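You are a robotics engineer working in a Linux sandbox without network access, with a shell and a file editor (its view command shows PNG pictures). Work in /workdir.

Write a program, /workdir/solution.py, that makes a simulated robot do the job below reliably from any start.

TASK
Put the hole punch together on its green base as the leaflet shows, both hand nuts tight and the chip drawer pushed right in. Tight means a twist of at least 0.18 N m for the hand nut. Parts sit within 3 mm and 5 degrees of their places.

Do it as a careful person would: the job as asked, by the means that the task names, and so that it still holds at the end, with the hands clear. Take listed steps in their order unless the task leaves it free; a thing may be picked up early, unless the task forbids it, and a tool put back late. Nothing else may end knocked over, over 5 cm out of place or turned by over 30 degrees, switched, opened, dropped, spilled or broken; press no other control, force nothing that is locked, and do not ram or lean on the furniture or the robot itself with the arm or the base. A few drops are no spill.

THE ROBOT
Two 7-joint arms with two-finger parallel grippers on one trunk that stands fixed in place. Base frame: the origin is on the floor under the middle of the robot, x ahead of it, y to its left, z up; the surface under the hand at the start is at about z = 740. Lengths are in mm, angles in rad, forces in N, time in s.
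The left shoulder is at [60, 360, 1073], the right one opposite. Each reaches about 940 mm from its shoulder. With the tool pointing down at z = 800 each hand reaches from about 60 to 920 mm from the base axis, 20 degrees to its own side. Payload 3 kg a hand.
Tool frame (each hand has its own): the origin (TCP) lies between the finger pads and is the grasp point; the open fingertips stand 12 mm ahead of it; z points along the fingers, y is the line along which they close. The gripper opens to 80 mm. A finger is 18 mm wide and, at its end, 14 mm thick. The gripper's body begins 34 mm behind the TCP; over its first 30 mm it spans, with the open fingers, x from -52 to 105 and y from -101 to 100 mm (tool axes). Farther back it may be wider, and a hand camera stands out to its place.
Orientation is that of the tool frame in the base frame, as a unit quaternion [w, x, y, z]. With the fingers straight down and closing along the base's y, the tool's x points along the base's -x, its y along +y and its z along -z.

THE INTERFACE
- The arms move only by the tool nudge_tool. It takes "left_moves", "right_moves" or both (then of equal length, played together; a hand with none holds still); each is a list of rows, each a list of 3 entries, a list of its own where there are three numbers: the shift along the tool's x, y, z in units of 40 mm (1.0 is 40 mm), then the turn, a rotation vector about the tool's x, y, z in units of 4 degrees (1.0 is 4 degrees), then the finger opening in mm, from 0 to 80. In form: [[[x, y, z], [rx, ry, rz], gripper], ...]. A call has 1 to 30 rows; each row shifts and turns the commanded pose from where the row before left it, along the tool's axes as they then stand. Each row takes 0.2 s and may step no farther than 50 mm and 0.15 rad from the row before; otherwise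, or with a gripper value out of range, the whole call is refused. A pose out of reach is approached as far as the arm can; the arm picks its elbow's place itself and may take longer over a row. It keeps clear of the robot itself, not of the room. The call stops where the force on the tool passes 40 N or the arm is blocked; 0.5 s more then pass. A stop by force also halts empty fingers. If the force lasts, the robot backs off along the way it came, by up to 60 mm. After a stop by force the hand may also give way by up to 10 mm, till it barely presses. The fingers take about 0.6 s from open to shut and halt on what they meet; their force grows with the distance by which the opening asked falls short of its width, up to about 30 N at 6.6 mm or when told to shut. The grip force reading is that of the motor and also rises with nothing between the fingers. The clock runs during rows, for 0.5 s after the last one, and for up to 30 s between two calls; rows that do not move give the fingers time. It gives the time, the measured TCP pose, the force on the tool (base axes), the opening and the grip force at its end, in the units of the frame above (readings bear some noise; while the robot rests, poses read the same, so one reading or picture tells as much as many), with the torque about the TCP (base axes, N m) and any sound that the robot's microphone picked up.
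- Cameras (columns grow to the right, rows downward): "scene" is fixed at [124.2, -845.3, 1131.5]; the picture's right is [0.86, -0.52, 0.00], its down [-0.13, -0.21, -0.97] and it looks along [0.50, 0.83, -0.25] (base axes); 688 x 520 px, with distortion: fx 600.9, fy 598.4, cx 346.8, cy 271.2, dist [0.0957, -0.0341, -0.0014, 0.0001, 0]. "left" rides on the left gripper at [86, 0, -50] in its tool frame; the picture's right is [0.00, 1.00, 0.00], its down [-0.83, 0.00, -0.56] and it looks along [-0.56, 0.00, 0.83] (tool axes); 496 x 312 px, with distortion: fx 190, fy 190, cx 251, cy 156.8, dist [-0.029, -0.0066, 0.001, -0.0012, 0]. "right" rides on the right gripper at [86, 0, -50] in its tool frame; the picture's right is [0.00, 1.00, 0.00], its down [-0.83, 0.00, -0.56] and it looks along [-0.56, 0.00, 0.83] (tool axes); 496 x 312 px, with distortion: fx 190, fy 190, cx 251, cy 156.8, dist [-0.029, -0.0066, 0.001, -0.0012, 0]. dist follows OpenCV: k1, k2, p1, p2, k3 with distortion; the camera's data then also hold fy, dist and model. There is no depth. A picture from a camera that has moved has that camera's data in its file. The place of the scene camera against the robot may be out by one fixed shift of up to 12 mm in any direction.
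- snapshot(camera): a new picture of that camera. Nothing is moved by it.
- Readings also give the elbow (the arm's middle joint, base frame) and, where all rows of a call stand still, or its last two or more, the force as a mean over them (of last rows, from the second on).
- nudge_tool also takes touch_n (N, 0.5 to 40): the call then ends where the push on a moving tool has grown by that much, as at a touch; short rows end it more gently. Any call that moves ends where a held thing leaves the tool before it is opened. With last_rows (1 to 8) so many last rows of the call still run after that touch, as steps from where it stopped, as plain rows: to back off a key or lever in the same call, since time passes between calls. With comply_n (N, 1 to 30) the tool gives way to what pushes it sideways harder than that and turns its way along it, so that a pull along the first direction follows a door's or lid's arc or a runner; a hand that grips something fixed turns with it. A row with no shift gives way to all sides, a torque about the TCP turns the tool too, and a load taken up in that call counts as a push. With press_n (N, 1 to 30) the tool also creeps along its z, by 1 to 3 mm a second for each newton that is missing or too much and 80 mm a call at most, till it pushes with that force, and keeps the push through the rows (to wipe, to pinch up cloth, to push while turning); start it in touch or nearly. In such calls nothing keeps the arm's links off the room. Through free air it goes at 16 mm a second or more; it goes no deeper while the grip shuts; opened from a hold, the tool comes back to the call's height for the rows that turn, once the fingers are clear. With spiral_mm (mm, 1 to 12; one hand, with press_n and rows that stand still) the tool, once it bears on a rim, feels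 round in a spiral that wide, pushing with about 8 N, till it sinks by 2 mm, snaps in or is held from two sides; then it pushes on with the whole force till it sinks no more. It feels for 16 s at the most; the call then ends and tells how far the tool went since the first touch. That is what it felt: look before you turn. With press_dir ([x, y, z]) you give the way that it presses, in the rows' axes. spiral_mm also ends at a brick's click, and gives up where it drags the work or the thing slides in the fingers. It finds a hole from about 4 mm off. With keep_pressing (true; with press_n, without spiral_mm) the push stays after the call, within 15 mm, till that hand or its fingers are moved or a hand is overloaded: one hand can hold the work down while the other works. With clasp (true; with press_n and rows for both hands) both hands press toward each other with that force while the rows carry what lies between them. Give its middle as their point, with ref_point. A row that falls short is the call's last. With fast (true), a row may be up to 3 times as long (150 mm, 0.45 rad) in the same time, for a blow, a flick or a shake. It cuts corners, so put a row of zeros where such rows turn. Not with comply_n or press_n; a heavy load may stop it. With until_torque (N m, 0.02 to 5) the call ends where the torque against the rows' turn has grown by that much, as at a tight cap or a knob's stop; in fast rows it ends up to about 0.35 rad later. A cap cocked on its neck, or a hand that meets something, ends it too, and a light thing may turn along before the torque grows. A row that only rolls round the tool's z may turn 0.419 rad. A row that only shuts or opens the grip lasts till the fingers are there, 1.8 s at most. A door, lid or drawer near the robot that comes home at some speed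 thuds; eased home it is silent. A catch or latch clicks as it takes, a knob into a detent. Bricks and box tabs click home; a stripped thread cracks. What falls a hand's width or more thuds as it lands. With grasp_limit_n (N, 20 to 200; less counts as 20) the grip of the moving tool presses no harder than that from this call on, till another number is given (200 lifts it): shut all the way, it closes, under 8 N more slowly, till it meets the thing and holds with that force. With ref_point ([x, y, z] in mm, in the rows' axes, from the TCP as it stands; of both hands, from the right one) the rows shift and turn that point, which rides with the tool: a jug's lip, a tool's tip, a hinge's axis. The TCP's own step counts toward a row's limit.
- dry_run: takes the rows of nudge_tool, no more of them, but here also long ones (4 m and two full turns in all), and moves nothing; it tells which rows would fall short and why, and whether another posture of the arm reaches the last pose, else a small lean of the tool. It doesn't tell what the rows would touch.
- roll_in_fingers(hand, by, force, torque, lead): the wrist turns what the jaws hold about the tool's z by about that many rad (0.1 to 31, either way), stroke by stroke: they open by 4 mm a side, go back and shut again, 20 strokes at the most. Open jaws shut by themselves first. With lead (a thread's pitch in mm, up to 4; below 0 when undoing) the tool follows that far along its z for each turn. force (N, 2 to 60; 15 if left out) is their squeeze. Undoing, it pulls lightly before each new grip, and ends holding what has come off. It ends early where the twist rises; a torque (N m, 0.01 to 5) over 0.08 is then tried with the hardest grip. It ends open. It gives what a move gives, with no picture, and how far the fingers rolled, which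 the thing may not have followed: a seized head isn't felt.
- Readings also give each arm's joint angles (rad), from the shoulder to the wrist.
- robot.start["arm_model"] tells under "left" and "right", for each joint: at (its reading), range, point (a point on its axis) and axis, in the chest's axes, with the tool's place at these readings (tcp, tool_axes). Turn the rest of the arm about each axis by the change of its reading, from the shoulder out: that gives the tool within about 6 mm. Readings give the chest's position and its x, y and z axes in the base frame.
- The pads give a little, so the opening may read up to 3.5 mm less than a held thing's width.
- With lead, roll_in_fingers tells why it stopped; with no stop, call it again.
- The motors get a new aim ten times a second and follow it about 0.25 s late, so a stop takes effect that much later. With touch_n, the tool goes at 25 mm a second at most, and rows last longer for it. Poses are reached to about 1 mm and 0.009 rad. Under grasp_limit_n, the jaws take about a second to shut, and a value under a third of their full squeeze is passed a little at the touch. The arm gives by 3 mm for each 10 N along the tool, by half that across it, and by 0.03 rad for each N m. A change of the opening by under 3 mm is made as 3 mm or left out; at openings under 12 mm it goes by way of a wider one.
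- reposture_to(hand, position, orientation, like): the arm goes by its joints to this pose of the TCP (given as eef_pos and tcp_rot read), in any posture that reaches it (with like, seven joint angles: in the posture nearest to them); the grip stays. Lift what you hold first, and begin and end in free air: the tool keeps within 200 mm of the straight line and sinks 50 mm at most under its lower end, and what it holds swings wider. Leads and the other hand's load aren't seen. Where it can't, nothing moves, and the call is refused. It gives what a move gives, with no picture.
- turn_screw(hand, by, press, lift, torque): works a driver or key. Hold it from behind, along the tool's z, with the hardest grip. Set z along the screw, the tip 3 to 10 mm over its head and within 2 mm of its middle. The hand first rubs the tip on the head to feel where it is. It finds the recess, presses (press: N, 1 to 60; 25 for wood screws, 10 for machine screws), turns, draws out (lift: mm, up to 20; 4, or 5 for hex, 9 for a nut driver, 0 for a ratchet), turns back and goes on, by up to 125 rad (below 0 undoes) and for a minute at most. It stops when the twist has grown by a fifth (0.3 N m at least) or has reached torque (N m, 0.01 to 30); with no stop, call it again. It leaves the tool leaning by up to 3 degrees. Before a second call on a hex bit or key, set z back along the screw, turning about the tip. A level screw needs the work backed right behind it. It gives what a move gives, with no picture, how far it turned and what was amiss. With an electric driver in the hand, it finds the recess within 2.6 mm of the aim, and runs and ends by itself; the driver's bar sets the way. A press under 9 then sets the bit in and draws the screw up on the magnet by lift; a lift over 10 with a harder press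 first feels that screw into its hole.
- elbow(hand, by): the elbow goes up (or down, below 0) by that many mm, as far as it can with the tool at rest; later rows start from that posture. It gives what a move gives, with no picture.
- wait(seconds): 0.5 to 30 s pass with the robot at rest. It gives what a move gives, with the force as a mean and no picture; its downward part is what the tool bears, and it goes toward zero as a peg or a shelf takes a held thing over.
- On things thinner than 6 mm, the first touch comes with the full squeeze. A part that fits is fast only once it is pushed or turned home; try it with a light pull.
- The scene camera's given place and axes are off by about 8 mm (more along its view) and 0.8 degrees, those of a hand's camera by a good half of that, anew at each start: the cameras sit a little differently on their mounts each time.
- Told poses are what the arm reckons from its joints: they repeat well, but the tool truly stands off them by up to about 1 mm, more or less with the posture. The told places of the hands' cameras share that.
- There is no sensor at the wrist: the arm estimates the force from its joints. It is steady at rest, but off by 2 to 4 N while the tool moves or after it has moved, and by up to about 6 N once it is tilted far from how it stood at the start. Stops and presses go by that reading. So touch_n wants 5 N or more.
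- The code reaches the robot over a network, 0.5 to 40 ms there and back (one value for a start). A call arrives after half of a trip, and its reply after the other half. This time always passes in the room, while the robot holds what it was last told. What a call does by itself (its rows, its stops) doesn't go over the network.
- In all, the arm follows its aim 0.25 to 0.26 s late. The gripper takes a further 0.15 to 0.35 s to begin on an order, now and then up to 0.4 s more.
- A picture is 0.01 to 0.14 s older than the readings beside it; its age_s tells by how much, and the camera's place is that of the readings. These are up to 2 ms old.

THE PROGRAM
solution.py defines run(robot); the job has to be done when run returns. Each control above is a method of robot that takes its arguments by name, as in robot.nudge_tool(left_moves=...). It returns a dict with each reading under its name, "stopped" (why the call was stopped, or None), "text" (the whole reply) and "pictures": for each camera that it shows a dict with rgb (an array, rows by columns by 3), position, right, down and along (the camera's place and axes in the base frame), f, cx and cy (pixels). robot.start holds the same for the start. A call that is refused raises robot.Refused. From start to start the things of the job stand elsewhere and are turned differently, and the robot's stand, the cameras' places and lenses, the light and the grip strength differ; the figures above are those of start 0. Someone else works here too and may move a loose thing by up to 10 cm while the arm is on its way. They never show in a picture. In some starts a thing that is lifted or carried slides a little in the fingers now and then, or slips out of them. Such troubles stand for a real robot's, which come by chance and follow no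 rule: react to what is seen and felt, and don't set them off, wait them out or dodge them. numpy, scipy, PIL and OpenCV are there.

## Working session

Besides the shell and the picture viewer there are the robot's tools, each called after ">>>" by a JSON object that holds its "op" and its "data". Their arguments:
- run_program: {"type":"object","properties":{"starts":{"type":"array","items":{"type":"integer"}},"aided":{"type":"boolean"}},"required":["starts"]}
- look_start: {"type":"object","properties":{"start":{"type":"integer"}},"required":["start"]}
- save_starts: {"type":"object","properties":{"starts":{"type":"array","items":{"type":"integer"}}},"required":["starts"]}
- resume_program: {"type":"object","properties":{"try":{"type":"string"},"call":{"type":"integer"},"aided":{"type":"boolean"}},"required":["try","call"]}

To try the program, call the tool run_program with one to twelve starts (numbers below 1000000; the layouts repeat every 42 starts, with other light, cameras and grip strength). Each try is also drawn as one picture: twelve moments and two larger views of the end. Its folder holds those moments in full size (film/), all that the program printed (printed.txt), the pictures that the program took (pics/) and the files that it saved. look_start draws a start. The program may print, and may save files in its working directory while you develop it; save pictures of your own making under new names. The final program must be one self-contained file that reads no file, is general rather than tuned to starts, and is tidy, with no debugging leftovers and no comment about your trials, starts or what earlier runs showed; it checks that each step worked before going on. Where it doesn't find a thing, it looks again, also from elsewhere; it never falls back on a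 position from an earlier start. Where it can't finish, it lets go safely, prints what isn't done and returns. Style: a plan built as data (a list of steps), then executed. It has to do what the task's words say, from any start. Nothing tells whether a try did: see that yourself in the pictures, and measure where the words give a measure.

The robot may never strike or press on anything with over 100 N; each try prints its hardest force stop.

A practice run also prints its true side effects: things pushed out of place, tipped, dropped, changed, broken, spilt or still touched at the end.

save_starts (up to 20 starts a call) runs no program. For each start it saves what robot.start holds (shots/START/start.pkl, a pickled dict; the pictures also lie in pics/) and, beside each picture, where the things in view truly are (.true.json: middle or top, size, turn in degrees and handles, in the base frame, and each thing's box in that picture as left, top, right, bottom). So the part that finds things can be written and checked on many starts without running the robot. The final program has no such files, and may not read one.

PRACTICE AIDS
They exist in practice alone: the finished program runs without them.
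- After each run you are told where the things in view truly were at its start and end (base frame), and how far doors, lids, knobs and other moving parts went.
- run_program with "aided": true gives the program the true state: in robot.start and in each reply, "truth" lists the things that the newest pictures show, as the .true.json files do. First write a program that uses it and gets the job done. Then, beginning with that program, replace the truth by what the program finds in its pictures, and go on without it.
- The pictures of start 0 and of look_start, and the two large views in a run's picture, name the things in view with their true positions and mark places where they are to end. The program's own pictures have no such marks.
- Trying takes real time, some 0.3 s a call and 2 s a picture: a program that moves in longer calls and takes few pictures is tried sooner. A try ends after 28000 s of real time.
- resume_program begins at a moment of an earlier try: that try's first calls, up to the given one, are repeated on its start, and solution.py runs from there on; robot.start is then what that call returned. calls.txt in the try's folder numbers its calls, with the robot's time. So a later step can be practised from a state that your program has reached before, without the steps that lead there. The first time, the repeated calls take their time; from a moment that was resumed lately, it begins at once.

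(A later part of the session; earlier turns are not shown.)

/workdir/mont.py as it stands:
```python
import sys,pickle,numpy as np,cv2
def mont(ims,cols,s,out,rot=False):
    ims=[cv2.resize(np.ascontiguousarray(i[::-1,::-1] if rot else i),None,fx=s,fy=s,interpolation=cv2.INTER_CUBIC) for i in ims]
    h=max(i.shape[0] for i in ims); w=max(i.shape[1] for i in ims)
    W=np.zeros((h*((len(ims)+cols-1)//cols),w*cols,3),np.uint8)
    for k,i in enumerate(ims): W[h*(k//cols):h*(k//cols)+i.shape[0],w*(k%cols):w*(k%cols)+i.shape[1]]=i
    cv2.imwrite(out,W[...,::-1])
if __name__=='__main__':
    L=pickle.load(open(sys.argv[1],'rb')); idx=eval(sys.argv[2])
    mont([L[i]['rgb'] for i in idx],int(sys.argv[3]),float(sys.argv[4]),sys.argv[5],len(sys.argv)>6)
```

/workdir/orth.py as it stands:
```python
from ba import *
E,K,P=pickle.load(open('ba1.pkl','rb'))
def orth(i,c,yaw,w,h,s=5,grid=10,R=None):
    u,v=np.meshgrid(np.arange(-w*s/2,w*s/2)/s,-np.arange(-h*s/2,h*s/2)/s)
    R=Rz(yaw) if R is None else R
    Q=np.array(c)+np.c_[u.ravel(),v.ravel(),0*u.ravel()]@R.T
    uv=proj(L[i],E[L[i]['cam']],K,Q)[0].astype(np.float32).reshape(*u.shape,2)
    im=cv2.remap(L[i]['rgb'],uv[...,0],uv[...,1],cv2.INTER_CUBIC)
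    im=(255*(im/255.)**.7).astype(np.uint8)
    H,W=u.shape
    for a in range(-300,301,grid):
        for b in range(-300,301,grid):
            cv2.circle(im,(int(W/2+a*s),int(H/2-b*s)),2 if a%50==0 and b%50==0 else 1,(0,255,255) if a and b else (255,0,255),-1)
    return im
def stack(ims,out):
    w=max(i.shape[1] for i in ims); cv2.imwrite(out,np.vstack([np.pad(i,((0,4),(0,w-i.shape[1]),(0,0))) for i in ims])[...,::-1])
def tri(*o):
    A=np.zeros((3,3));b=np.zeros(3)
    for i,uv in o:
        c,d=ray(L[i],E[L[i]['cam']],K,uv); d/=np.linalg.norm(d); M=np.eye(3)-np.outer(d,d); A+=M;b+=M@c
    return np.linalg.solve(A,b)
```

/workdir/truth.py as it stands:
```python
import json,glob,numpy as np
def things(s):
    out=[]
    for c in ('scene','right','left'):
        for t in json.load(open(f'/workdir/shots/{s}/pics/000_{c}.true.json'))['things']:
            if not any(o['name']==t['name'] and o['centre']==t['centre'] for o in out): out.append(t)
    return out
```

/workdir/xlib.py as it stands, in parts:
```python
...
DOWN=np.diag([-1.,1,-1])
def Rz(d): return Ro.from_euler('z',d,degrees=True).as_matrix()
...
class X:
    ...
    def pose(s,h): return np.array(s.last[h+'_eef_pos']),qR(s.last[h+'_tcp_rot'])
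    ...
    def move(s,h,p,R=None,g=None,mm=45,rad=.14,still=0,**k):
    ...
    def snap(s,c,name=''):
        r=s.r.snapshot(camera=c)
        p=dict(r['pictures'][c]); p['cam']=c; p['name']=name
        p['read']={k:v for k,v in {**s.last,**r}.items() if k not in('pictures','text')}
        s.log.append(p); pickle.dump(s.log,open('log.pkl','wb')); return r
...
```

View /workdir/v/a.png

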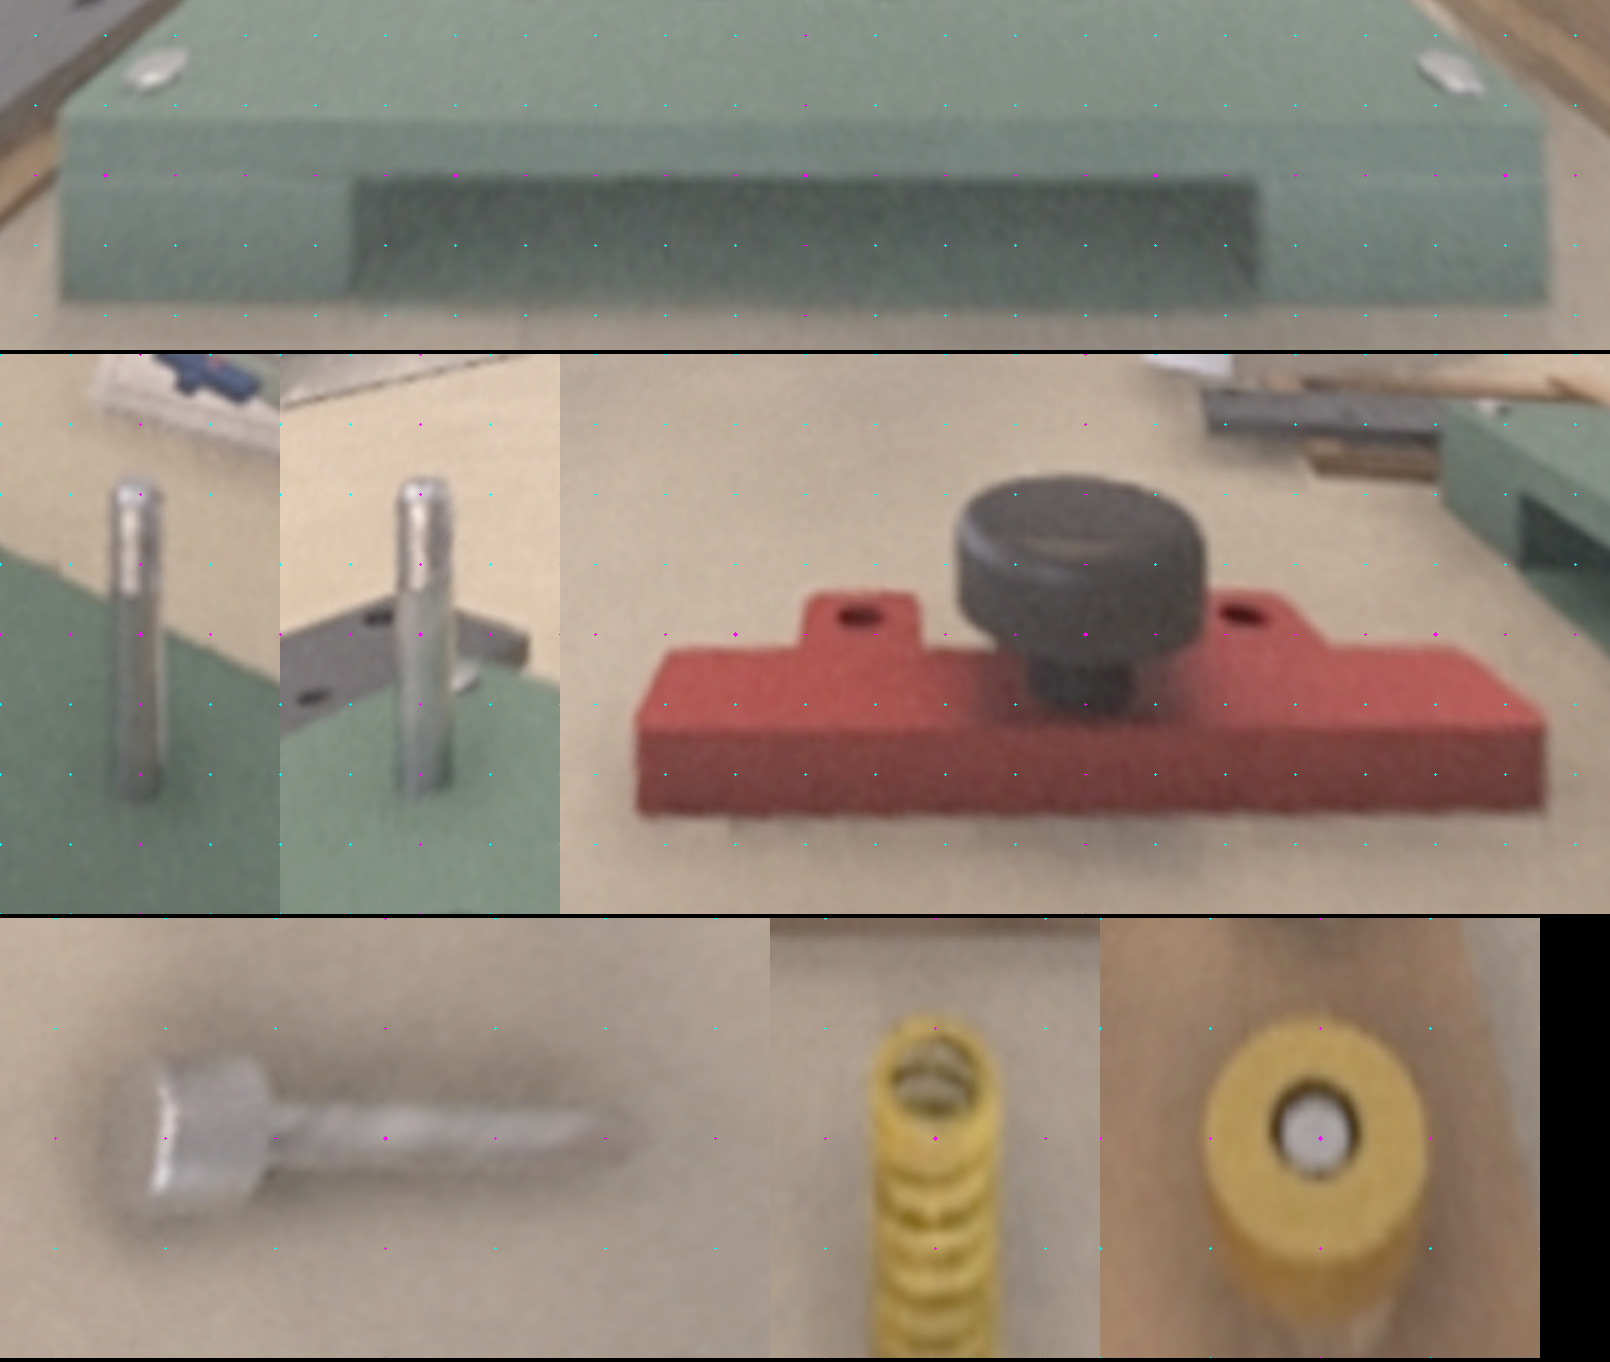

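```bash
cd /workdir
cat > e3.py <<'E'
def run(robot):
    x=X(robot)
    def cp():
        p=robot.snapshot(camera='right')['pictures']['right']; C=np.c_[p['right'],p['down'],p['along']]
        R=C@np.array([[0,-.8264,-.5631],[1,0,0],[0,-.5631,.8264]]).T
        return p['position']-R@[86,0,-50],np.degrees(Ro.from_matrix(R@DOWN.T).as_rotvec())
    P=np.array([680,0,900.])
    x.move('right',P,DOWN); print(cp())
    def n(d,r=(0,0,0),k=0):
        t=time.time()
        x.last=robot.nudge_tool(right_moves=[[list(DOWN@d/40),list(DOWN@r/4),80]]+[[[0,0,0],[0,0,0],80]]*k); t1=time.time(); c=cp()
        print(d,r,np.array(x.last['right_eef_pos'])-P,c[0]-P,c[1],x.last['right_wrist_force'],'%.2f %.2f'%(t1-t,time.time()-t1))
    for i in range(3): n([0,0,0])
    for i in range(6): n([.3,0,0])
    for i in range(6): n([-.3,0,0])
    for i in range(4): n([0,.5,0])
    for i in range(4): n([0,-.5,0])
    for i in range(3): n([0,0,-.5])
    for i in range(4): n([0,0,0],[0,0,.2])
    for i in range(4): n([0,0,0],[0,0,-.2])
    for i in range(3): n([0,0,0],[0,.3,0])
    for i in range(2): n([0,0,20]); n([0,0,-20])
    n([0,0,0],k=10)
E
cat xlib.py e3.py > solution.py
```

```text
(no output)
```

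>>> {"op": "run_program", "data": {"starts": [0], "aided": true}}

```text
start 0: the program ran to its end; ended at 34 s after 86 calls; force stops 0; side effects: none; picture: runs/007_start0/film.png
truly, at the start (base frame, mm): die plate middle [673.0, 255.0, 751.0], turned -4.0 degrees; guide block middle [654.0, 386.0, 781.0], turned 42.0 degrees; brass spacer middle [614.0, -161.0, 758.0], turned -90.0 degrees; brass spacer middle [658.0, -161.0, 758.0], turned -90.0 degrees; return spring middle [501.0, -85.0, 753.0], turned 124.0 degrees; punch pin middle [510.0, -4.0, 745.0], turned -114.0 degrees; return spring middle [801.0, -190.0, 753.0], turned 37.0 degrees; punch pin middle [752.0, 174.0, 745.0], turned 28.0 degrees; return spring middle [768.0, 191.0, 753.0], turned 27.0 degrees; punch pin middle [437.0, -35.0, 745.0], turned 93.0 degrees; return spring middle [544.0, -119.0, 753.0], turned 23.0 degrees; press bar middle [541.0, 89.0, 759.0], turned 10.0 degrees; chip drawer middle [799.0, -329.0, 748.0], turned -6.0 degrees; hand nut middle [763.0, -173.0, 756.0], turned -101.0 degrees; hand nut middle [801.0, -56.0, 748.0], turned -105.0 degrees; slat rest middle [676.0, 293.0, 744.0], turned -4.0 degrees
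truly, at the end (base frame, mm): die plate middle [673.0, 255.0, 751.0], turned -4.0 degrees; guide block middle [654.0, 386.0, 781.0], turned 42.0 degrees; brass spacer middle [614.0, -161.0, 758.0], turned -90.0 degrees; brass spacer middle [658.0, -161.0, 758.0], turned -90.0 degrees; return spring middle [501.0, -85.0, 753.0], turned 124.0 degrees; punch pin middle [510.0, -4.0, 745.0], turned -114.0 degrees; return spring middle [801.0, -190.0, 753.0], turned 37.0 degrees; punch pin middle [752.0, 174.0, 745.0], turned 28.0 degrees; return spring middle [768.0, 191.0, 753.0], turned 27.0 degrees; punch pin middle [437.0, -35.0, 745.0], turned 93.0 degrees; return spring middle [544.0, -119.0, 753.0], turned 23.0 degrees; punch pin middle [736.0, 112.0, 745.0], turned 23.0 degrees; press bar middle [541.0, 89.0, 759.0], turned 10.0 degrees; chip drawer middle [799.0, -329.0, 748.0], turned -6.0 degrees; hand nut middle [763.0, -173.0, 756.0], turned -101.0 degrees; hand nut middle [801.0, -56.0, 748.0], turned -105.0 degrees
46
[0, 0.5, 0] (0, 0, 0) [0.2 1.8 0. ] [0.4  2.55 0.1 ] [0.02 0.   0.02] [1.1, -0.9, -0.1] 0.32 0.28
[0, -0.5, 0] (0, 0, 0) [0.2 1.8 0.1] [0.41 2.55 0.2 ] [ 0.02 -0.    0.02] [1.4, -0.9, -0.1] 0.33 0.29
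[0, -0.5, 0] (0, 0, 0) [0.2 1.8 0. ] [0.41 2.56 0.2 ] [ 0.02 -0.    0.03] [1.2, -0.6, -0.1] 0.32 0.33
[0, -0.5, 0] (0, 0, 0) [ 0.8  0.2 -0.1] [1.2  1.08 0.4 ] [ 0.03 -0.    0.04] [0.9, -0.2, 0.3] 0.34 0.34
[0, -0.5, 0] (0, 0, 0) [ 0.7  0.3 -0.1] [1.09 1.18 0.29] [0.02 0.   0.04] [0.7, -0.1, 0.2] 0.39 0.41
[0, 0, -0.5] (0, 0, 0) [ 0.7  0.3 -0.9] [ 1.    1.08 -0.71] [0.04 0.01 0.03] [1.2, -0.2, 0.5] 0.39 0.32
[0, 0, -0.5] (0, 0, 0) [ 0.7  0.3 -0.8] [ 1.01  1.18 -0.6 ] [ 0.04 -0.    0.03] [1.1, -0.2, 0.5] 0.39 0.48
[0, 0, -0.5] (0, 0, 0) [ 0.8  0.3 -1.9] [ 0.9   0.86 -1.8 ] [ 0.02 -0.    0.02] [1.1, 0.2, 0.7] 0.33 0.28
[0, 0, 0] [0, 0, 0.2] [ 0.8  0.3 -1.8] [ 1.01  0.87 -1.69] [ 0.03 -0.01  0.03] [1.2, 0.0, 0.6] 0.36 0.31
[0, 0, 0] [0, 0, 0.2] [ 0.9  0.3 -1.7] [ 0.79  0.76 -1.81] [0.04 0.01 0.55] [1.8, -0.4, 0.6] 0.33 0.30
[0, 0, 0] [0, 0, 0.2] [ 0.8  0.3 -1.8] [ 0.79  0.72 -1.92] [0.04 0.01 0.53] [1.7, -0.5, 0.5] 0.32 0.30
[0, 0, 0] [0, 0, 0.2] [ 0.8  0.3 -1.8] [ 0.79  0.83 -1.91] [0.04 0.01 0.53] [1.7, -0.5, 0.3] 0.31 0.30
[0, 0, 0] [0, 0, -0.2] [ 0.8  0.3 -1.8] [ 0.8   0.82 -1.91] [0.04 0.01 0.53] [1.6, -0.3, 0.6] 0.32 0.29
[0, 0, 0] [0, 0, -0.2] [ 0.8  0.3 -1.8] [ 0.8   0.82 -1.91] [0.04 0.01 0.53] [1.7, -0.1, 0.3] 0.31 0.45
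[0, 0, 0] [0, 0, -0.2] [ 0.8  0.3 -1.8] [ 0.8   0.82 -1.91] [0.04 0.01 0.53] [1.8, -0.1, 0.8] 0.34 0.30
[0, 0, 0] [0, 0, -0.2] [ 0.8  0.3 -1.8] [ 0.92  1.   -1.78] [ 0.02 -0.01 -0.01] [1.5, 0.2, 0.3] 0.33 0.28
[0, 0, 0] [0, 0.3, 0] [ 0.9  0.3 -1.8] [ 0.92  0.92 -1.78] [ 0.02 -0.01  0.  ] [1.3, 0.1, 0.3] 0.36 0.29
[0, 0, 0] [0, 0.3, 0] [ 0.9  0.2 -1.9] [ 1.02  0.71 -1.95] [0.3  0.43 0.03] [1.3, -0.5, -0.3] 0.35 0.28
[0, 0, 0] [0, 0.3, 0] [ 0.1  0.6 -2. ] [ 0.38  0.98 -1.75] [-0.16  0.7   0.02] [1.4, -0.6, 0.2] 0.33 0.28
[0, 0, 20] (0, 0, 0) [ 0.7  0.2 17.8] [ 0.77  0.9  18.04] [-0.16  0.71  0.03] [1.5, -0.6, 0.0] 0.34 0.29
[0, 0, -20] (0, 0, 0) [-0.1  0.2 -0.8] [ 0.05  1.01 -0.44] [-0.13  0.63  0.01] [1.1, -0.3, 1.5] 0.31 0.47
[0, 0, 20] (0, 0, 0) [ 0.7  0.2 18.6] [ 0.59  0.99 18.86] [-0.14  0.7   0.01] [1.1, -0.1, 0.0] 0.36 0.29
[0, 0, -20] (0, 0, 0) [ 0.1 -0.2 -1.3] [ 0.1   0.54 -1.03] [-0.16  0.68  0.05] [1.2, -0.7, 1.1] 0.35 0.28
[0, 0, 0] (0, 0, 0) [ 0.3 -0.3 -1.4] [ 0.29  0.42 -1.14] [-0.16  0.7   0.04] [1.4, -0.5, 0.6] 0.99 0.43
```

```bash
cd /workdir; head -16 runs/007*/printed.txt | cut -c1-200
```

```text
right to [680.   0. 900.] err [ 0.3 -0.4 -0.6] [-0.23  0.23 -0.11] F [1.3, -0.9, 0.4] w 80.0 t 2.1 real 0.9 None []
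(array([680.66,   0.28, 899.57]), array([-0.11,  0.16, -0.02]))
[0, 0, 0] (0, 0, 0) [ 0.4  0.2 -0.3] [0.42 0.65 0.02] [ 0.03 -0.01  0.02] [1.8, -1.0, 0.8] 0.31 0.35
[0, 0, 0] (0, 0, 0) [ 0.3  0.1 -0.4] [0.41 0.65 0.  ] [ 0.03 -0.    0.02] [1.8, -0.8, 0.7] 0.31 0.32
[0, 0, 0] (0, 0, 0) [ 0.3  0.1 -0.4] [ 0.41  0.66 -0.1 ] [ 0.02 -0.    0.02] [1.9, -0.8, 1.0] 0.33 0.33
[0.3, 0, 0] (0, 0, 0) [ 0.3  0.1 -0.4] [0.41 0.64 0.  ] [ 0.02 -0.    0.01] [1.8, -0.9, 0.9] 0.32 0.46
[0.3, 0, 0] (0, 0, 0) [ 0.9 -0.5 -0.3] [ 1.1   0.06 -0.2 ] [0.02 0.   0.03] [1.5, -0.9, 1.0] 0.36 0.31
[0.3, 0, 0] (0, 0, 0) [ 0.9 -0.4 -0.2] [ 1.11  0.17 -0.19] [ 0.03 -0.01  0.03] [1.8, -1.0, 0.9] 0.35 0.31
[0.3, 0, 0] (0, 0, 0) [ 1.6  0.3 -0.1] [1.61 0.56 0.2 ] [ 0.02 -0.    0.03] [1.1, -0.7, 0.2] 0.34 0.31
[0.3, 0, 0] (0, 0, 0) [1.7 0.2 0. ] [1.61 0.45 0.3 ] [ 0.03 -0.    0.02] [1.0, -0.8, 0.2] 0.33 0.30
[0.3, 0, 0] (0, 0, 0) [ 1.7  0.2 -0.1] [1.61 0.46 0.2 ] [ 0.03 -0.    0.02] [1.2, -0.6, 0.0] 0.31 0.33
[-0.3, 0, 0] (0, 0, 0) [ 1.7  0.2 -0.1] [1.61 0.46 0.2 ] [ 0.03 -0.    0.02] [1.2, -0.5, 0.3] 0.34 0.33
[-0.3, 0, 0] (0, 0, 0) [ 1.7  0.2 -0.1] [1.61 0.45 0.2 ] [ 0.03 -0.    0.02] [1.1, -0.8, 0.2] 0.31 0.47
[-0.3, 0, 0] (0, 0, 0) [ 1.7  0.2 -0.1] [1.61 0.47 0.3 ] [ 0.03 -0.    0.03] [1.1, -0.6, 0.2] 0.35 0.30
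[-0.3, 0, 0] (0, 0, 0) [ 1.7  0.2 -0.1] [1.61 0.46 0.2 ] [ 0.03 -0.    0.02] [1.1, -0.6, 0.4] 0.33 0.33
[-0.3, 0, 0] (0, 0, 0) [0.5 0.5 0.1] [0.81 1.18 0.11] [ 0.03 -0.01  0.03] [1.3, -0.6, 0.2] 0.33 0.30
```

```bash
cd /workdir; cat >> xlib.py <<'E'
CAMR=np.array([[0,-.8264,-.5631],[1,0,0],[0,-.5631,.8264]])
def cpose(x,h):
    p=x.r.snapshot(camera=h)['pictures'][h]; C=np.c_[p['right'],p['down'],p['along']]
    R=C@CAMR.T; u,_,v=np.linalg.svd(R); R=u@v
    return p['position']-R@[86,0,-50],R
def step(x,h,d,w=(0,0,0),n=1,still=0,g=None,**k):
    if g is not None: x.g[h]=g
    R=x.pose(h)[1]
    x.last=x.r.nudge_tool(**{h+'_moves':[[list(R.T@d/40/n),list(R.T@np.array(w)/4/n),x.g[h]]]*n+[[[0,0,0],[0,0,0],x.g[h]]]*still},**k)
    l=x.last; print('  step',np.array(d),'->',l[h+'_eef_pos'],'F',l[h+'_wrist_force'],'T',l[h+'_ft_torque'],'w',l[h+'_width'],l[h+'_grip_force'],l['stopped'],extra(l))
    return l
def extra(l): return [s for s in l['text'].split('\n') if not s.startswith(('left','right','chest','time'))]
def fine(x,h,p,R,tol=.25):
    for i in range(6):
        q,Q=cpose(x,h); e=p-q; w=np.degrees(Ro.from_matrix(R@Q.T).as_rotvec())
        if np.linalg.norm(e[:2])<tol and abs(e[2])<.8 and abs(w).max()<.2: break
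        up=np.array([0,0,4.]); g=x.g[h]
        x.last=x.r.nudge_tool(**{h+'_moves':[[list(Q.T@(e+up)/40),list(Q.T@w/4),g],[list(Q.T@-up/40),[0,0,0],g],[[0,0,0],[0,0,0],g]]})
    print('  fine',i,e,w)
def grip(x,h,g,**k): return step(x,h,[0,0,0],g=g,**k)
def tr(x,c,*names):
    for t in x.snap(c)['truth']:
        if t['name'].startswith(names): print('  TRUE',t['name'],t['centre'],t['yaw'],t['tilt'],t['foot_top_z'])
def pick(x,h,p,R,op,hover=880):
    p=np.array(p,float)
    x.move(h,[*x.pose(h)[0][:2],hover]); x.move(h,[*p[:2],hover],R,g=op); x.move(h,p+[0,0,25],R,still=1); fine(x,h,p+[0,0,25],R,.4); x.snap(h)
    step(x,h,[0,0,-25],n=3,touch_n=8); grip(x,h,0); x.snap(h); step(x,h,[0,0,20],n=2); x.move(h,[*p[:2],hover],R,still=2); x.snap(h)
E
cat > e4.py <<'E'
def run(robot):
    x=X(robot); h='left'
    x.move('right',[500,-250,1000],DOWN)
    pick(x,h,[673.3,254.8,757],Rz(-4)@DOWN,60)
    R=Rz(-90.1)@DOWN
    x.move(h,[680,99.6,880],R); x.move(h,[680,99.6,824],R,still=1); fine(x,h,np.array([680,99.6,824]),R); x.snap(h); x.snap('scene')
    for i in range(4): step(x,h,[0,0,-3],touch_n=6)
    step(x,h,[0,0,-34],n=6,touch_n=8); x.snap(h)
    grip(x,h,56); x.move(h,[680,99.6,880],R); tr(x,'scene','die')
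    x.move(h,[500,350,1000],DOWN)
    h='right'
    for p,q in (([614,-161,765],[692,21.6]),([658,-161,765],[692,177.6])):
        pick(x,h,p,DOWN,34); R=DOWN
        x.move(h,q+[880],R); x.move(h,q+[822],R,still=1); fine(x,h,np.array(q+[822]),R); x.snap(h)
        for i in range(3): step(x,h,[0,0,-3],touch_n=6)
        step(x,h,[0,0,-6],n=2,touch_n=8); x.snap(h)
        grip(x,h,30); x.move(h,q+[880],R); tr(x,h,'brass')
    x.move(h,[500,-250,1000],DOWN)
    h='left'
    pick(x,h,[654,386,763],Rz(42)@DOWN,60,900)
    x.snap('scene');tr(x,h,'guide')
E
cat xlib.py e4.py > solution.py
```

```text
(no output)
```

>>> {"op": "run_program", "data": {"starts": [0], "aided": true}}

```text
start 0: the program crashed; ended at 77 s after 105 calls; force stops 0; side effects: w punch spacer1 is still touched; picture: runs/008_start0/film.png
truly, at the start (base frame, mm): die plate middle [673.0, 255.0, 751.0], turned -4.0 degrees; guide block middle [654.0, 386.0, 781.0], turned 42.0 degrees; brass spacer middle [614.0, -161.0, 758.0], turned -90.0 degrees; brass spacer middle [658.0, -161.0, 758.0], turned -90.0 degrees; return spring middle [501.0, -85.0, 753.0], turned 124.0 degrees; punch pin middle [510.0, -4.0, 745.0], turned -114.0 degrees; return spring middle [801.0, -190.0, 753.0], turned 37.0 degrees; punch pin middle [752.0, 174.0, 745.0], turned 28.0 degrees; return spring middle [768.0, 191.0, 753.0], turned 27.0 degrees; punch pin middle [437.0, -35.0, 745.0], turned 93.0 degrees; return spring middle [544.0, -119.0, 753.0], turned 23.0 degrees; press bar middle [541.0, 89.0, 759.0], turned 10.0 degrees; chip drawer middle [799.0, -329.0, 748.0], turned -6.0 degrees; hand nut middle [763.0, -173.0, 756.0], turned -101.0 degrees; hand nut middle [801.0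, -56.0, 748.0], turned -105.0 degrees; slat rest middle [676.0, 293.0, 744.0], turned -4.0 degrees
truly, at the end (base frame, mm): die plate middle [680.0, 100.0, 771.0], turned -90.0 degrees; guide block middle [654.0, 386.0, 781.0], turned 42.0 degrees; brass spacer middle [692.0, 22.0, 776.0], turned -90.0 degrees; brass spacer middle [688.0, 148.0, 872.0], turned -90.0 degrees; return spring middle [501.0, -85.0, 753.0], turned 124.0 degrees; punch pin middle [510.0, -4.0, 745.0], turned -114.0 degrees; return spring middle [801.0, -190.0, 753.0], turned 37.0 degrees; punch pin middle [752.0, 174.0, 745.0], turned 28.0 degrees; return spring middle [768.0, 191.0, 753.0], turned 27.0 degrees; punch pin middle [437.0, -35.0, 745.0], turned 93.0 degrees; return spring middle [544.0, -119.0, 753.0], turned 23.0 degrees; punch pin middle [736.0, 112.0, 745.0], turned 23.0 degrees; press bar middle [541.0, 89.0, 759.0], turned 10.0 degrees; chip drawer middle [799.0, -329.0, 748.0], turned -6.0 degrees; hand nut middle [763.0, -173.0, 756.0], turned -101.0 degrees; hand nut middle [801.0, -56.0, 748.0], turned -105.0 degrees
806.4] F [0.5, -0.7, 0.8] T [0.02, 0.17, 0.11] w 18.9 30.2 None []
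  step [0 0 0] -> [692.1, 21.6, 806.5] F [1.0, -0.6, 0.8] T [0.09, 0.18, 0.19] w 30.0 0.0 None []
right to [692.   21.6 880. ] err [-0.2 -0.5  0.6] [ 0.   -0.11  0.11] F [1.3, 1.2, 0.1] w 30.0 t 60.6 real 0.4 None []
  TRUE brass spacer [692.0, 22.0, 776.0] -90.0 0 [774.0, 779.0]
  TRUE brass spacer [658.0, -161.0, 758.0] -90.0 0 [756.0, 761.0]
right to [691.8  21.1 880. ] err [ 0.   0.1 -0.6] [0. 0. 0.] F [1.8, 1.3, 0.5] w 30.0 t 61.4 real 0.3 None []
right to [ 658. -161.  880.] err [0.  0.  0.9] [ 0.23 -0.23  0.11] F [1.2, 1.1, 0.0] w 34.0 t 62.9 real 0.7 None []
right to [ 658. -161.  790.] err [ 0.1 -0.1 -0.8] [-0.11  0.11  0.11] F [1.7, -0.6, 0.7] w 34.0 t 64.2 real 0.6 None []
  fine 4 [0.37 0.04 0.32] [-0.02 -0.08 -0.16]
  step [  0   0 -25] -> [657.5, -161.6, 764.8] F [2.3, -0.1, 1.5] T [-0.03, 0.34, 0.2] w 34.0 0.0 None []
  step [0 0 0] -> [657.5, -161.6, 764.7] F [2.4, 0.1, 1.8] T [-0.04, 0.34, 0.21] w 18.9 30.4 None []
  step [ 0  0 20] -> [657.6, -161.7, 784.9] F [3.0, 1.3, -0.4] T [-0.04, 0.2, -0.29] w 18.9 30.0 None []
right to [ 658. -161.  880.] err [ 0.   0.4 -0.1] [-0.11  0.11 -0.34] F [2.3, -0.7, 0.3] w 18.9 t 73.5 real 1.0 None []
right to [692.  177.6 880. ] err [ -4.1 -31.3   0.4] [0.11 0.11 0.23] F [2.0, -0.6, 1.1] w 18.9 t 76.0 real 1.7 None []
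right to [692.  177.6 822. ] err [ -4.4 -30.   56.4] [0.11 0.11 0.11] F [1.2, -0.5, 0.3] w 18.9 t 76.7 real 0.8 None []
Traceback (most recent call last):
  File "solution.py", line 81, in run
    x.move(h,q+[880],R); x.move(h,q+[822],R,still=1); fine(x,h,np.array(q+[822]),R); x.snap(h)
                                                      ~~~~^^^^^^^^^^^^^^^^^^^^^^^^^
  File "solution.py", line 58, in fine
    x.last=x.r.nudge_tool(**{h+'_moves':[[list(Q.T@(e+up)/40),list(Q.T@w/4),g],[list(Q.T@-up/40),[0,0,0],g],[[0,0,0],[0,0,0],g]]})
           ~~~~~~~~~~~~~~^^^^^^^^^^^^^^^^^^^^^^^^^^^^^^^^^^^^^^^^^^^^^^^^^^^^^^^^^^^^^^^^^^^^^^^^^^^^^^^^^^^^^^^^^^^^^^^^^^^^^^^^^
Refused: row 1 steps farther than a row can; nothing moved
```

```bash
cd /workdir; grep -v '^left to\|^right to' runs/008*/printed.txt | head -32| cut -c1-200; python3 mont.py runs/008_start0/log.pkl '[1,3,5,8,10,11,12,21,23]' 3 1.2 v/b.png
```

```text
  fine 2 [ 0.29  0.25 -0.42] [-0.15  0.15  0.12]
  step [  0   0 -25] -> [673.6, 256.2, 757.8] F [-2.0, 0.1, 4.4] T [0.25, -0.07, -0.07] w 59.6 0.1 None []
  step [0 0 0] -> [673.1, 255.0, 757.0] F [-0.8, -1.5, 4.4] T [0.36, -0.01, -0.06] w 43.9 30.8 None []
  step [ 0  0 20] -> [672.8, 255.0, 776.1] F [-0.6, -1.4, -5.4] T [0.27, -0.07, -0.1] w 43.9 30.4 None []
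  fine 5 [-0.27 -0.37 -0.12] [ 0.15 -0.11  0.12]
  step [ 0  0 -3] -> [679.5, 100.4, 820.7] F [-1.2, 0.3, -2.4] T [-0.02, -0.15, -0.15] w 43.9 30.4 None []
  step [ 0  0 -3] -> [679.8, 100.3, 817.3] F [-0.5, 0.4, -2.1] T [0.1, 0.06, -0.02] w 43.9 30.0 None []
  step [ 0  0 -3] -> [679.5, 100.3, 814.3] F [1.6, 2.2, -1.6] T [-0.13, 0.24, -0.02] w 43.9 30.0 None []
  step [ 0  0 -3] -> [679.5, 99.5, 811.5] F [2.1, 0.4, -1.4] T [0.13, 0.2, 0.05] w 43.9 30.1 None []
  step [  0   0 -34] -> [679.3, 99.8, 780.2] F [-1.1, -0.7, -1.4] T [0.23, -0.02, -0.08] w 43.9 29.8 stopped in row 6 (left hand): the force on the tool changed by as much as was asked; the commanded 
  step [0 0 0] -> [679.4, 99.7, 780.4] F [-0.4, -1.3, 1.1] T [0.34, 0.07, -0.12] w 55.9 0.1 None []
  TRUE die plate [680.0, 100.0, 771.0] -90.0 0 [768.0, 774.0]
  fine 3 [-0.   -0.08  0.33] [0.06 0.12 0.11]
  step [  0   0 -25] -> [613.6, -161.5, 765.0] F [1.9, 0.6, 0.4] T [-0.02, 0.11, 0.19] w 33.8 0.0 None []
  step [0 0 0] -> [613.7, -161.5, 765.0] F [2.1, 0.5, 0.5] T [-0.01, 0.12, 0.2] w 18.9 30.7 None []
  step [ 0  0 20] -> [613.5, -161.8, 784.4] F [1.1, -0.2, -0.1] T [0.19, 0.08, -0.07] w 18.9 29.6 None []
  fine 5 [ 0.15  0.19 -0.32] [-0.01 -0.05 -0.26]
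  step [ 0  0 -3] -> [691.8, 21.6, 819.0] F [0.4, 0.7, 0.4] T [-0.03, 0.03, 0.07] w 18.9 30.1 None []
  step [ 0  0 -3] -> [692.0, 21.7, 816.1] F [0.6, 0.9, 0.2] T [-0.06, 0.06, 0.08] w 18.9 30.3 None []
  step [ 0  0 -3] -> [692.0, 21.7, 812.7] F [-0.5, 0.3, 0.5] T [-0.1, -0.08, 0.29] w 18.9 29.9 None []
  step [ 0  0 -6] -> [692.0, 21.6, 806.4] F [0.5, -0.7, 0.8] T [0.02, 0.17, 0.11] w 18.9 30.2 None []
  step [0 0 0] -> [692.1, 21.6, 806.5] F [1.0, -0.6, 0.8] T [0.09, 0.18, 0.19] w 30.0 0.0 None []
  TRUE brass spacer [692.0, 22.0, 776.0] -90.0 0 [774.0, 779.0]
  TRUE brass spacer [658.0, -161.0, 758.0] -90.0 0 [756.0, 761.0]
  fine 4 [0.37 0.04 0.32] [-0.02 -0.08 -0.16]
  step [  0   0 -25] -> [657.5, -161.6, 764.8] F [2.3, -0.1, 1.5] T [-0.03, 0.34, 0.2] w 34.0 0.0 None []
  step [0 0 0] -> [657.5, -161.6, 764.7] F [2.4, 0.1, 1.8] T [-0.04, 0.34, 0.21] w 18.9 30.4 None []
  step [ 0  0 20] -> [657.6, -161.7, 784.9] F [3.0, 1.3, -0.4] T [-0.04, 0.2, -0.29] w 18.9 30.0 None []
Traceback (most recent call last):
  File "/workdir/mont.py", line 10, in <module>
    mont([L[i]['rgb'] for i in idx],int(sys.argv[3]),float(sys.argv[4]),sys.argv[5],len(sys.argv)>6)
          ~^^^
IndexError: list index out of range
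```

View /workdir/v/b.png

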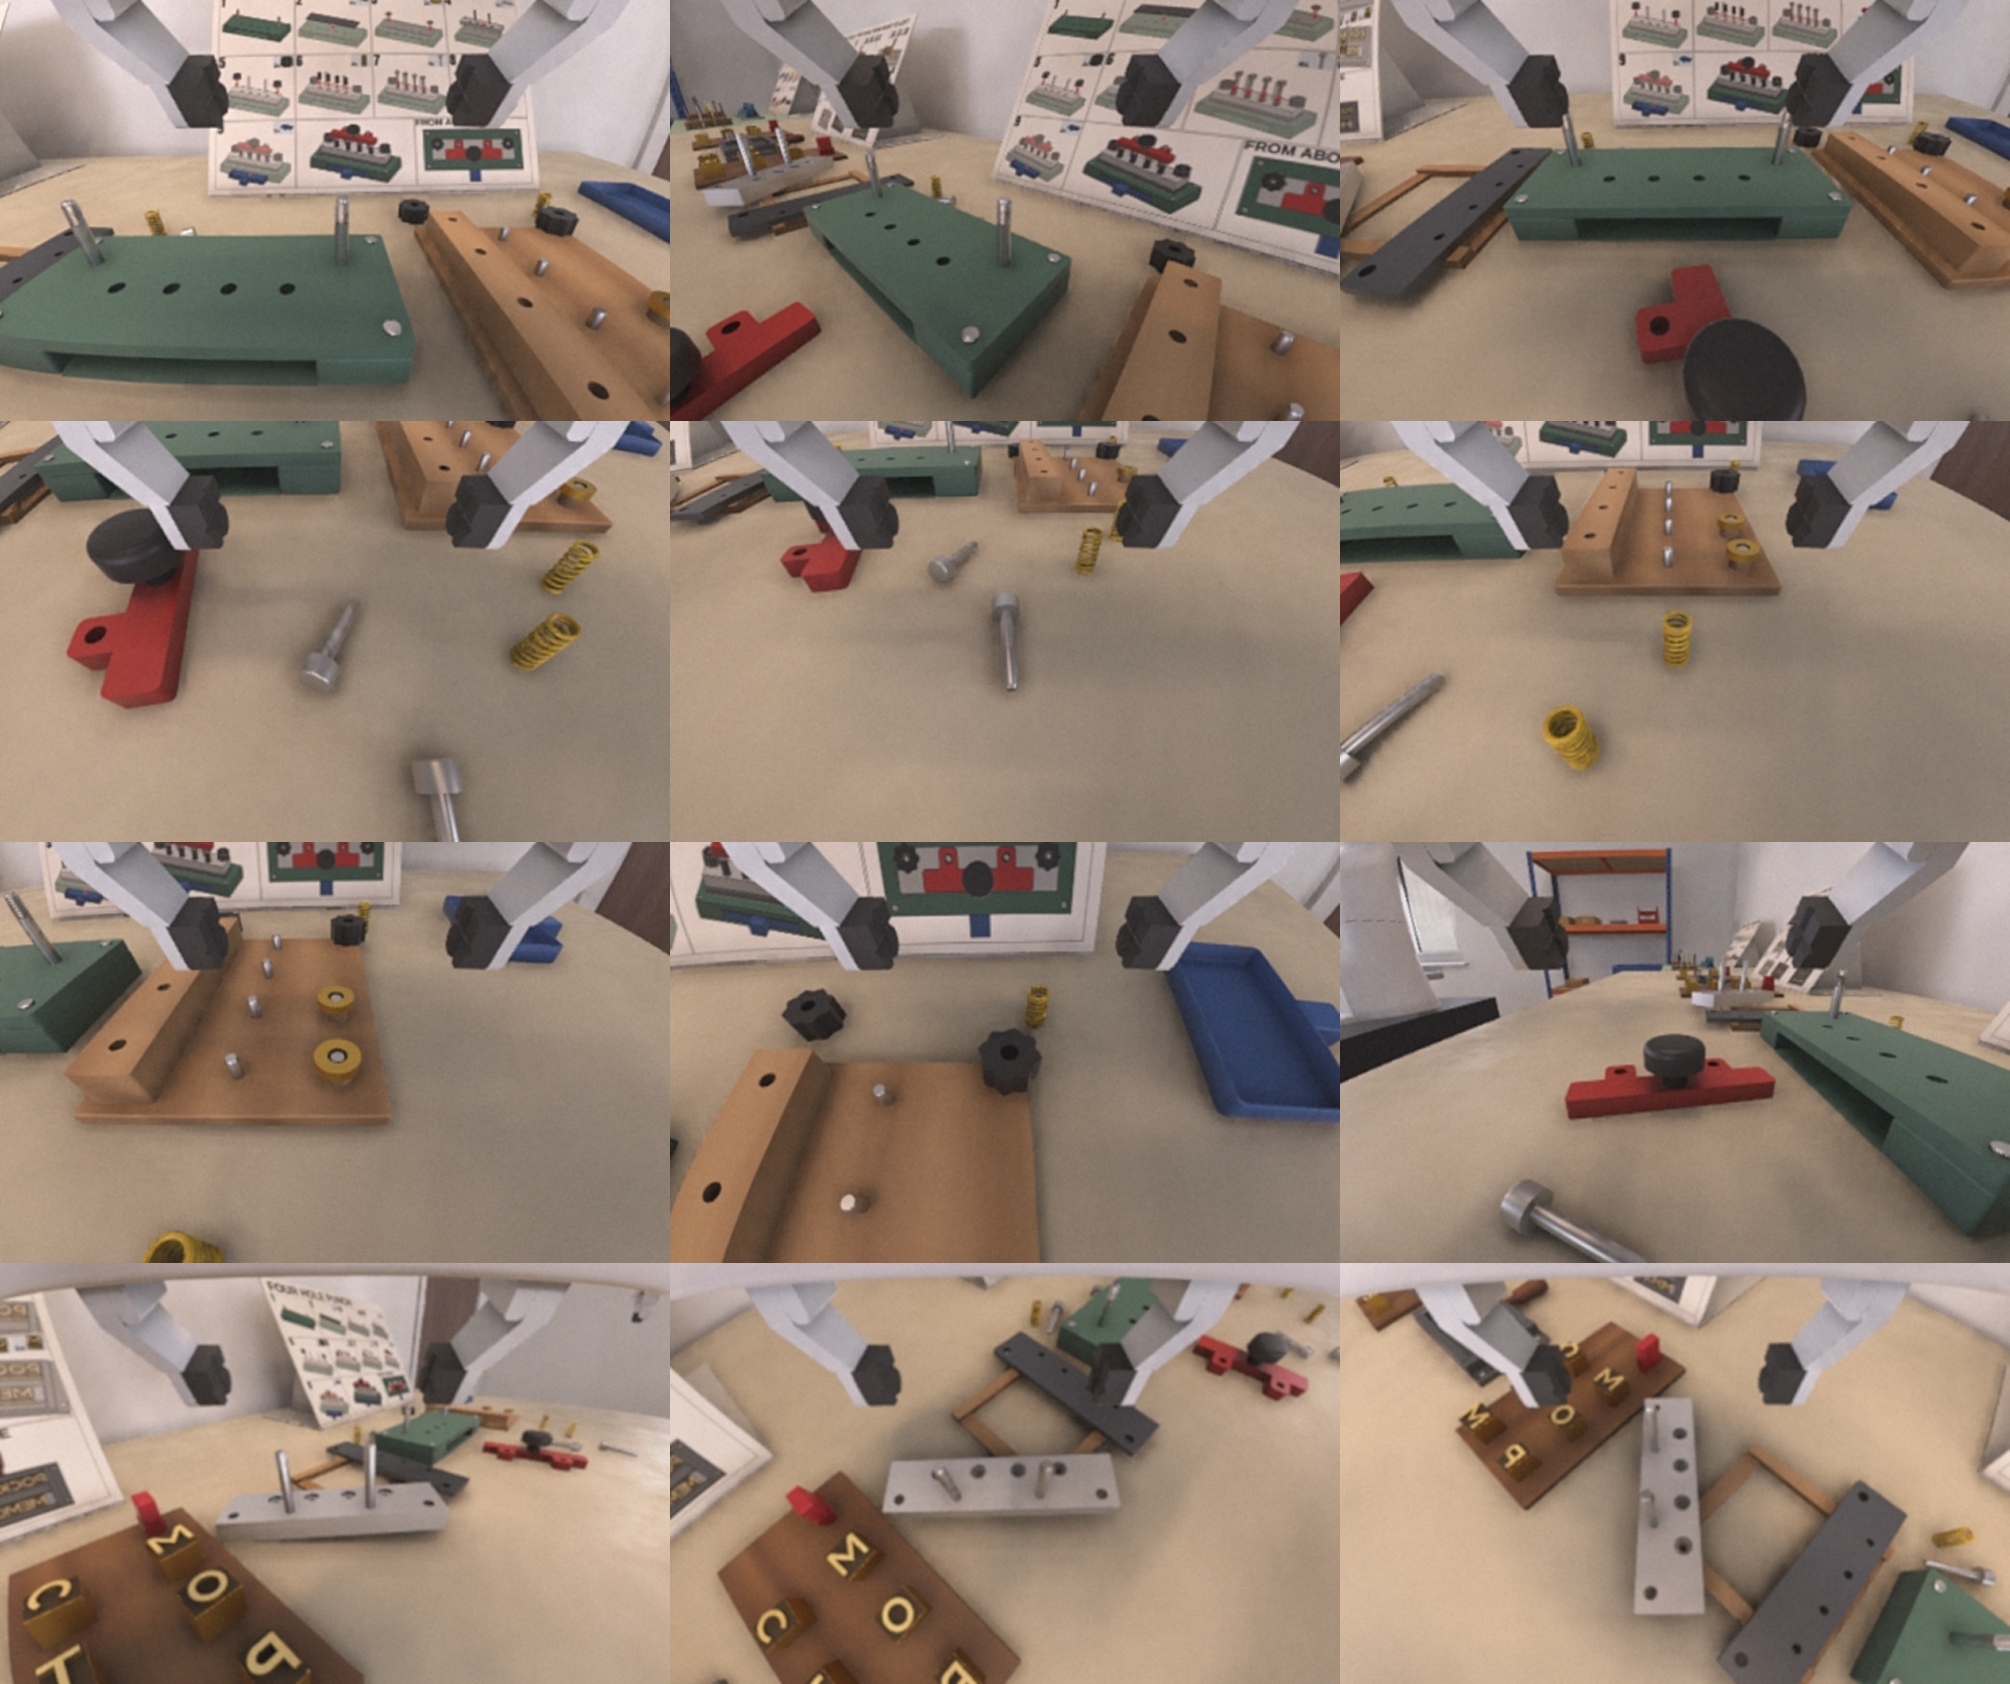

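```bash
cd /workdir; tail -8 runs/008*/calls.txt; cat > e5.py <<'E'
def run(robot):
    x=X(robot); h='right'; x.g['right']=0
    x.move(h,[580,-20,880],DOWN); x.move(h,[580,-20,770],DOWN); step(x,h,[0,0,-22],n=4,touch_n=6); grip(x,h,30); x.move(h,[580,-20,880]); tr(x,h,'brass')
    x.move(h,[500,-250,1000],DOWN)
    h='left'; q=[692,177.6]; R=DOWN
    pick(x,h,[580,-20,752.5],DOWN,30)
    x.move(h,q+[880],R); x.move(h,q+[824],R,still=1); fine(x,h,np.array(q+[824]),R); x.snap(h)
    step(x,h,[0,0,-15],n=5,touch_n=8)
    grip(x,h,30); x.move(h,q+[880],R); tr(x,h,'brass')
    pick(x,h,[654,386,764],Rz(42)@DOWN,60,900)
    tr(x,'scene','guide')
    R=Rz(-90.1)@DOWN
    x.move(h,[680,99.6,900],R); x.move(h,[680,99.6,838],R,still=1); fine(x,h,np.array([680,99.6,838]),R); x.snap(h); tr(x,'scene','guide')
    for i in range(4): step(x,h,[0,0,-3],touch_n=6)
    step(x,h,[0,0,-30],n=6,touch_n=8); x.snap(h);tr(x,'scene','guide')
E
cat xlib.py e5.py > solution.py
```

```text
97 71.1 s nudge_tool
98 71.1 s snapshot
99 72.0 s nudge_tool
100 73.5 s nudge_tool
101 73.5 s snapshot
102 76.0 s nudge_tool
103 76.7 s nudge_tool
104 76.7 s snapshot
```

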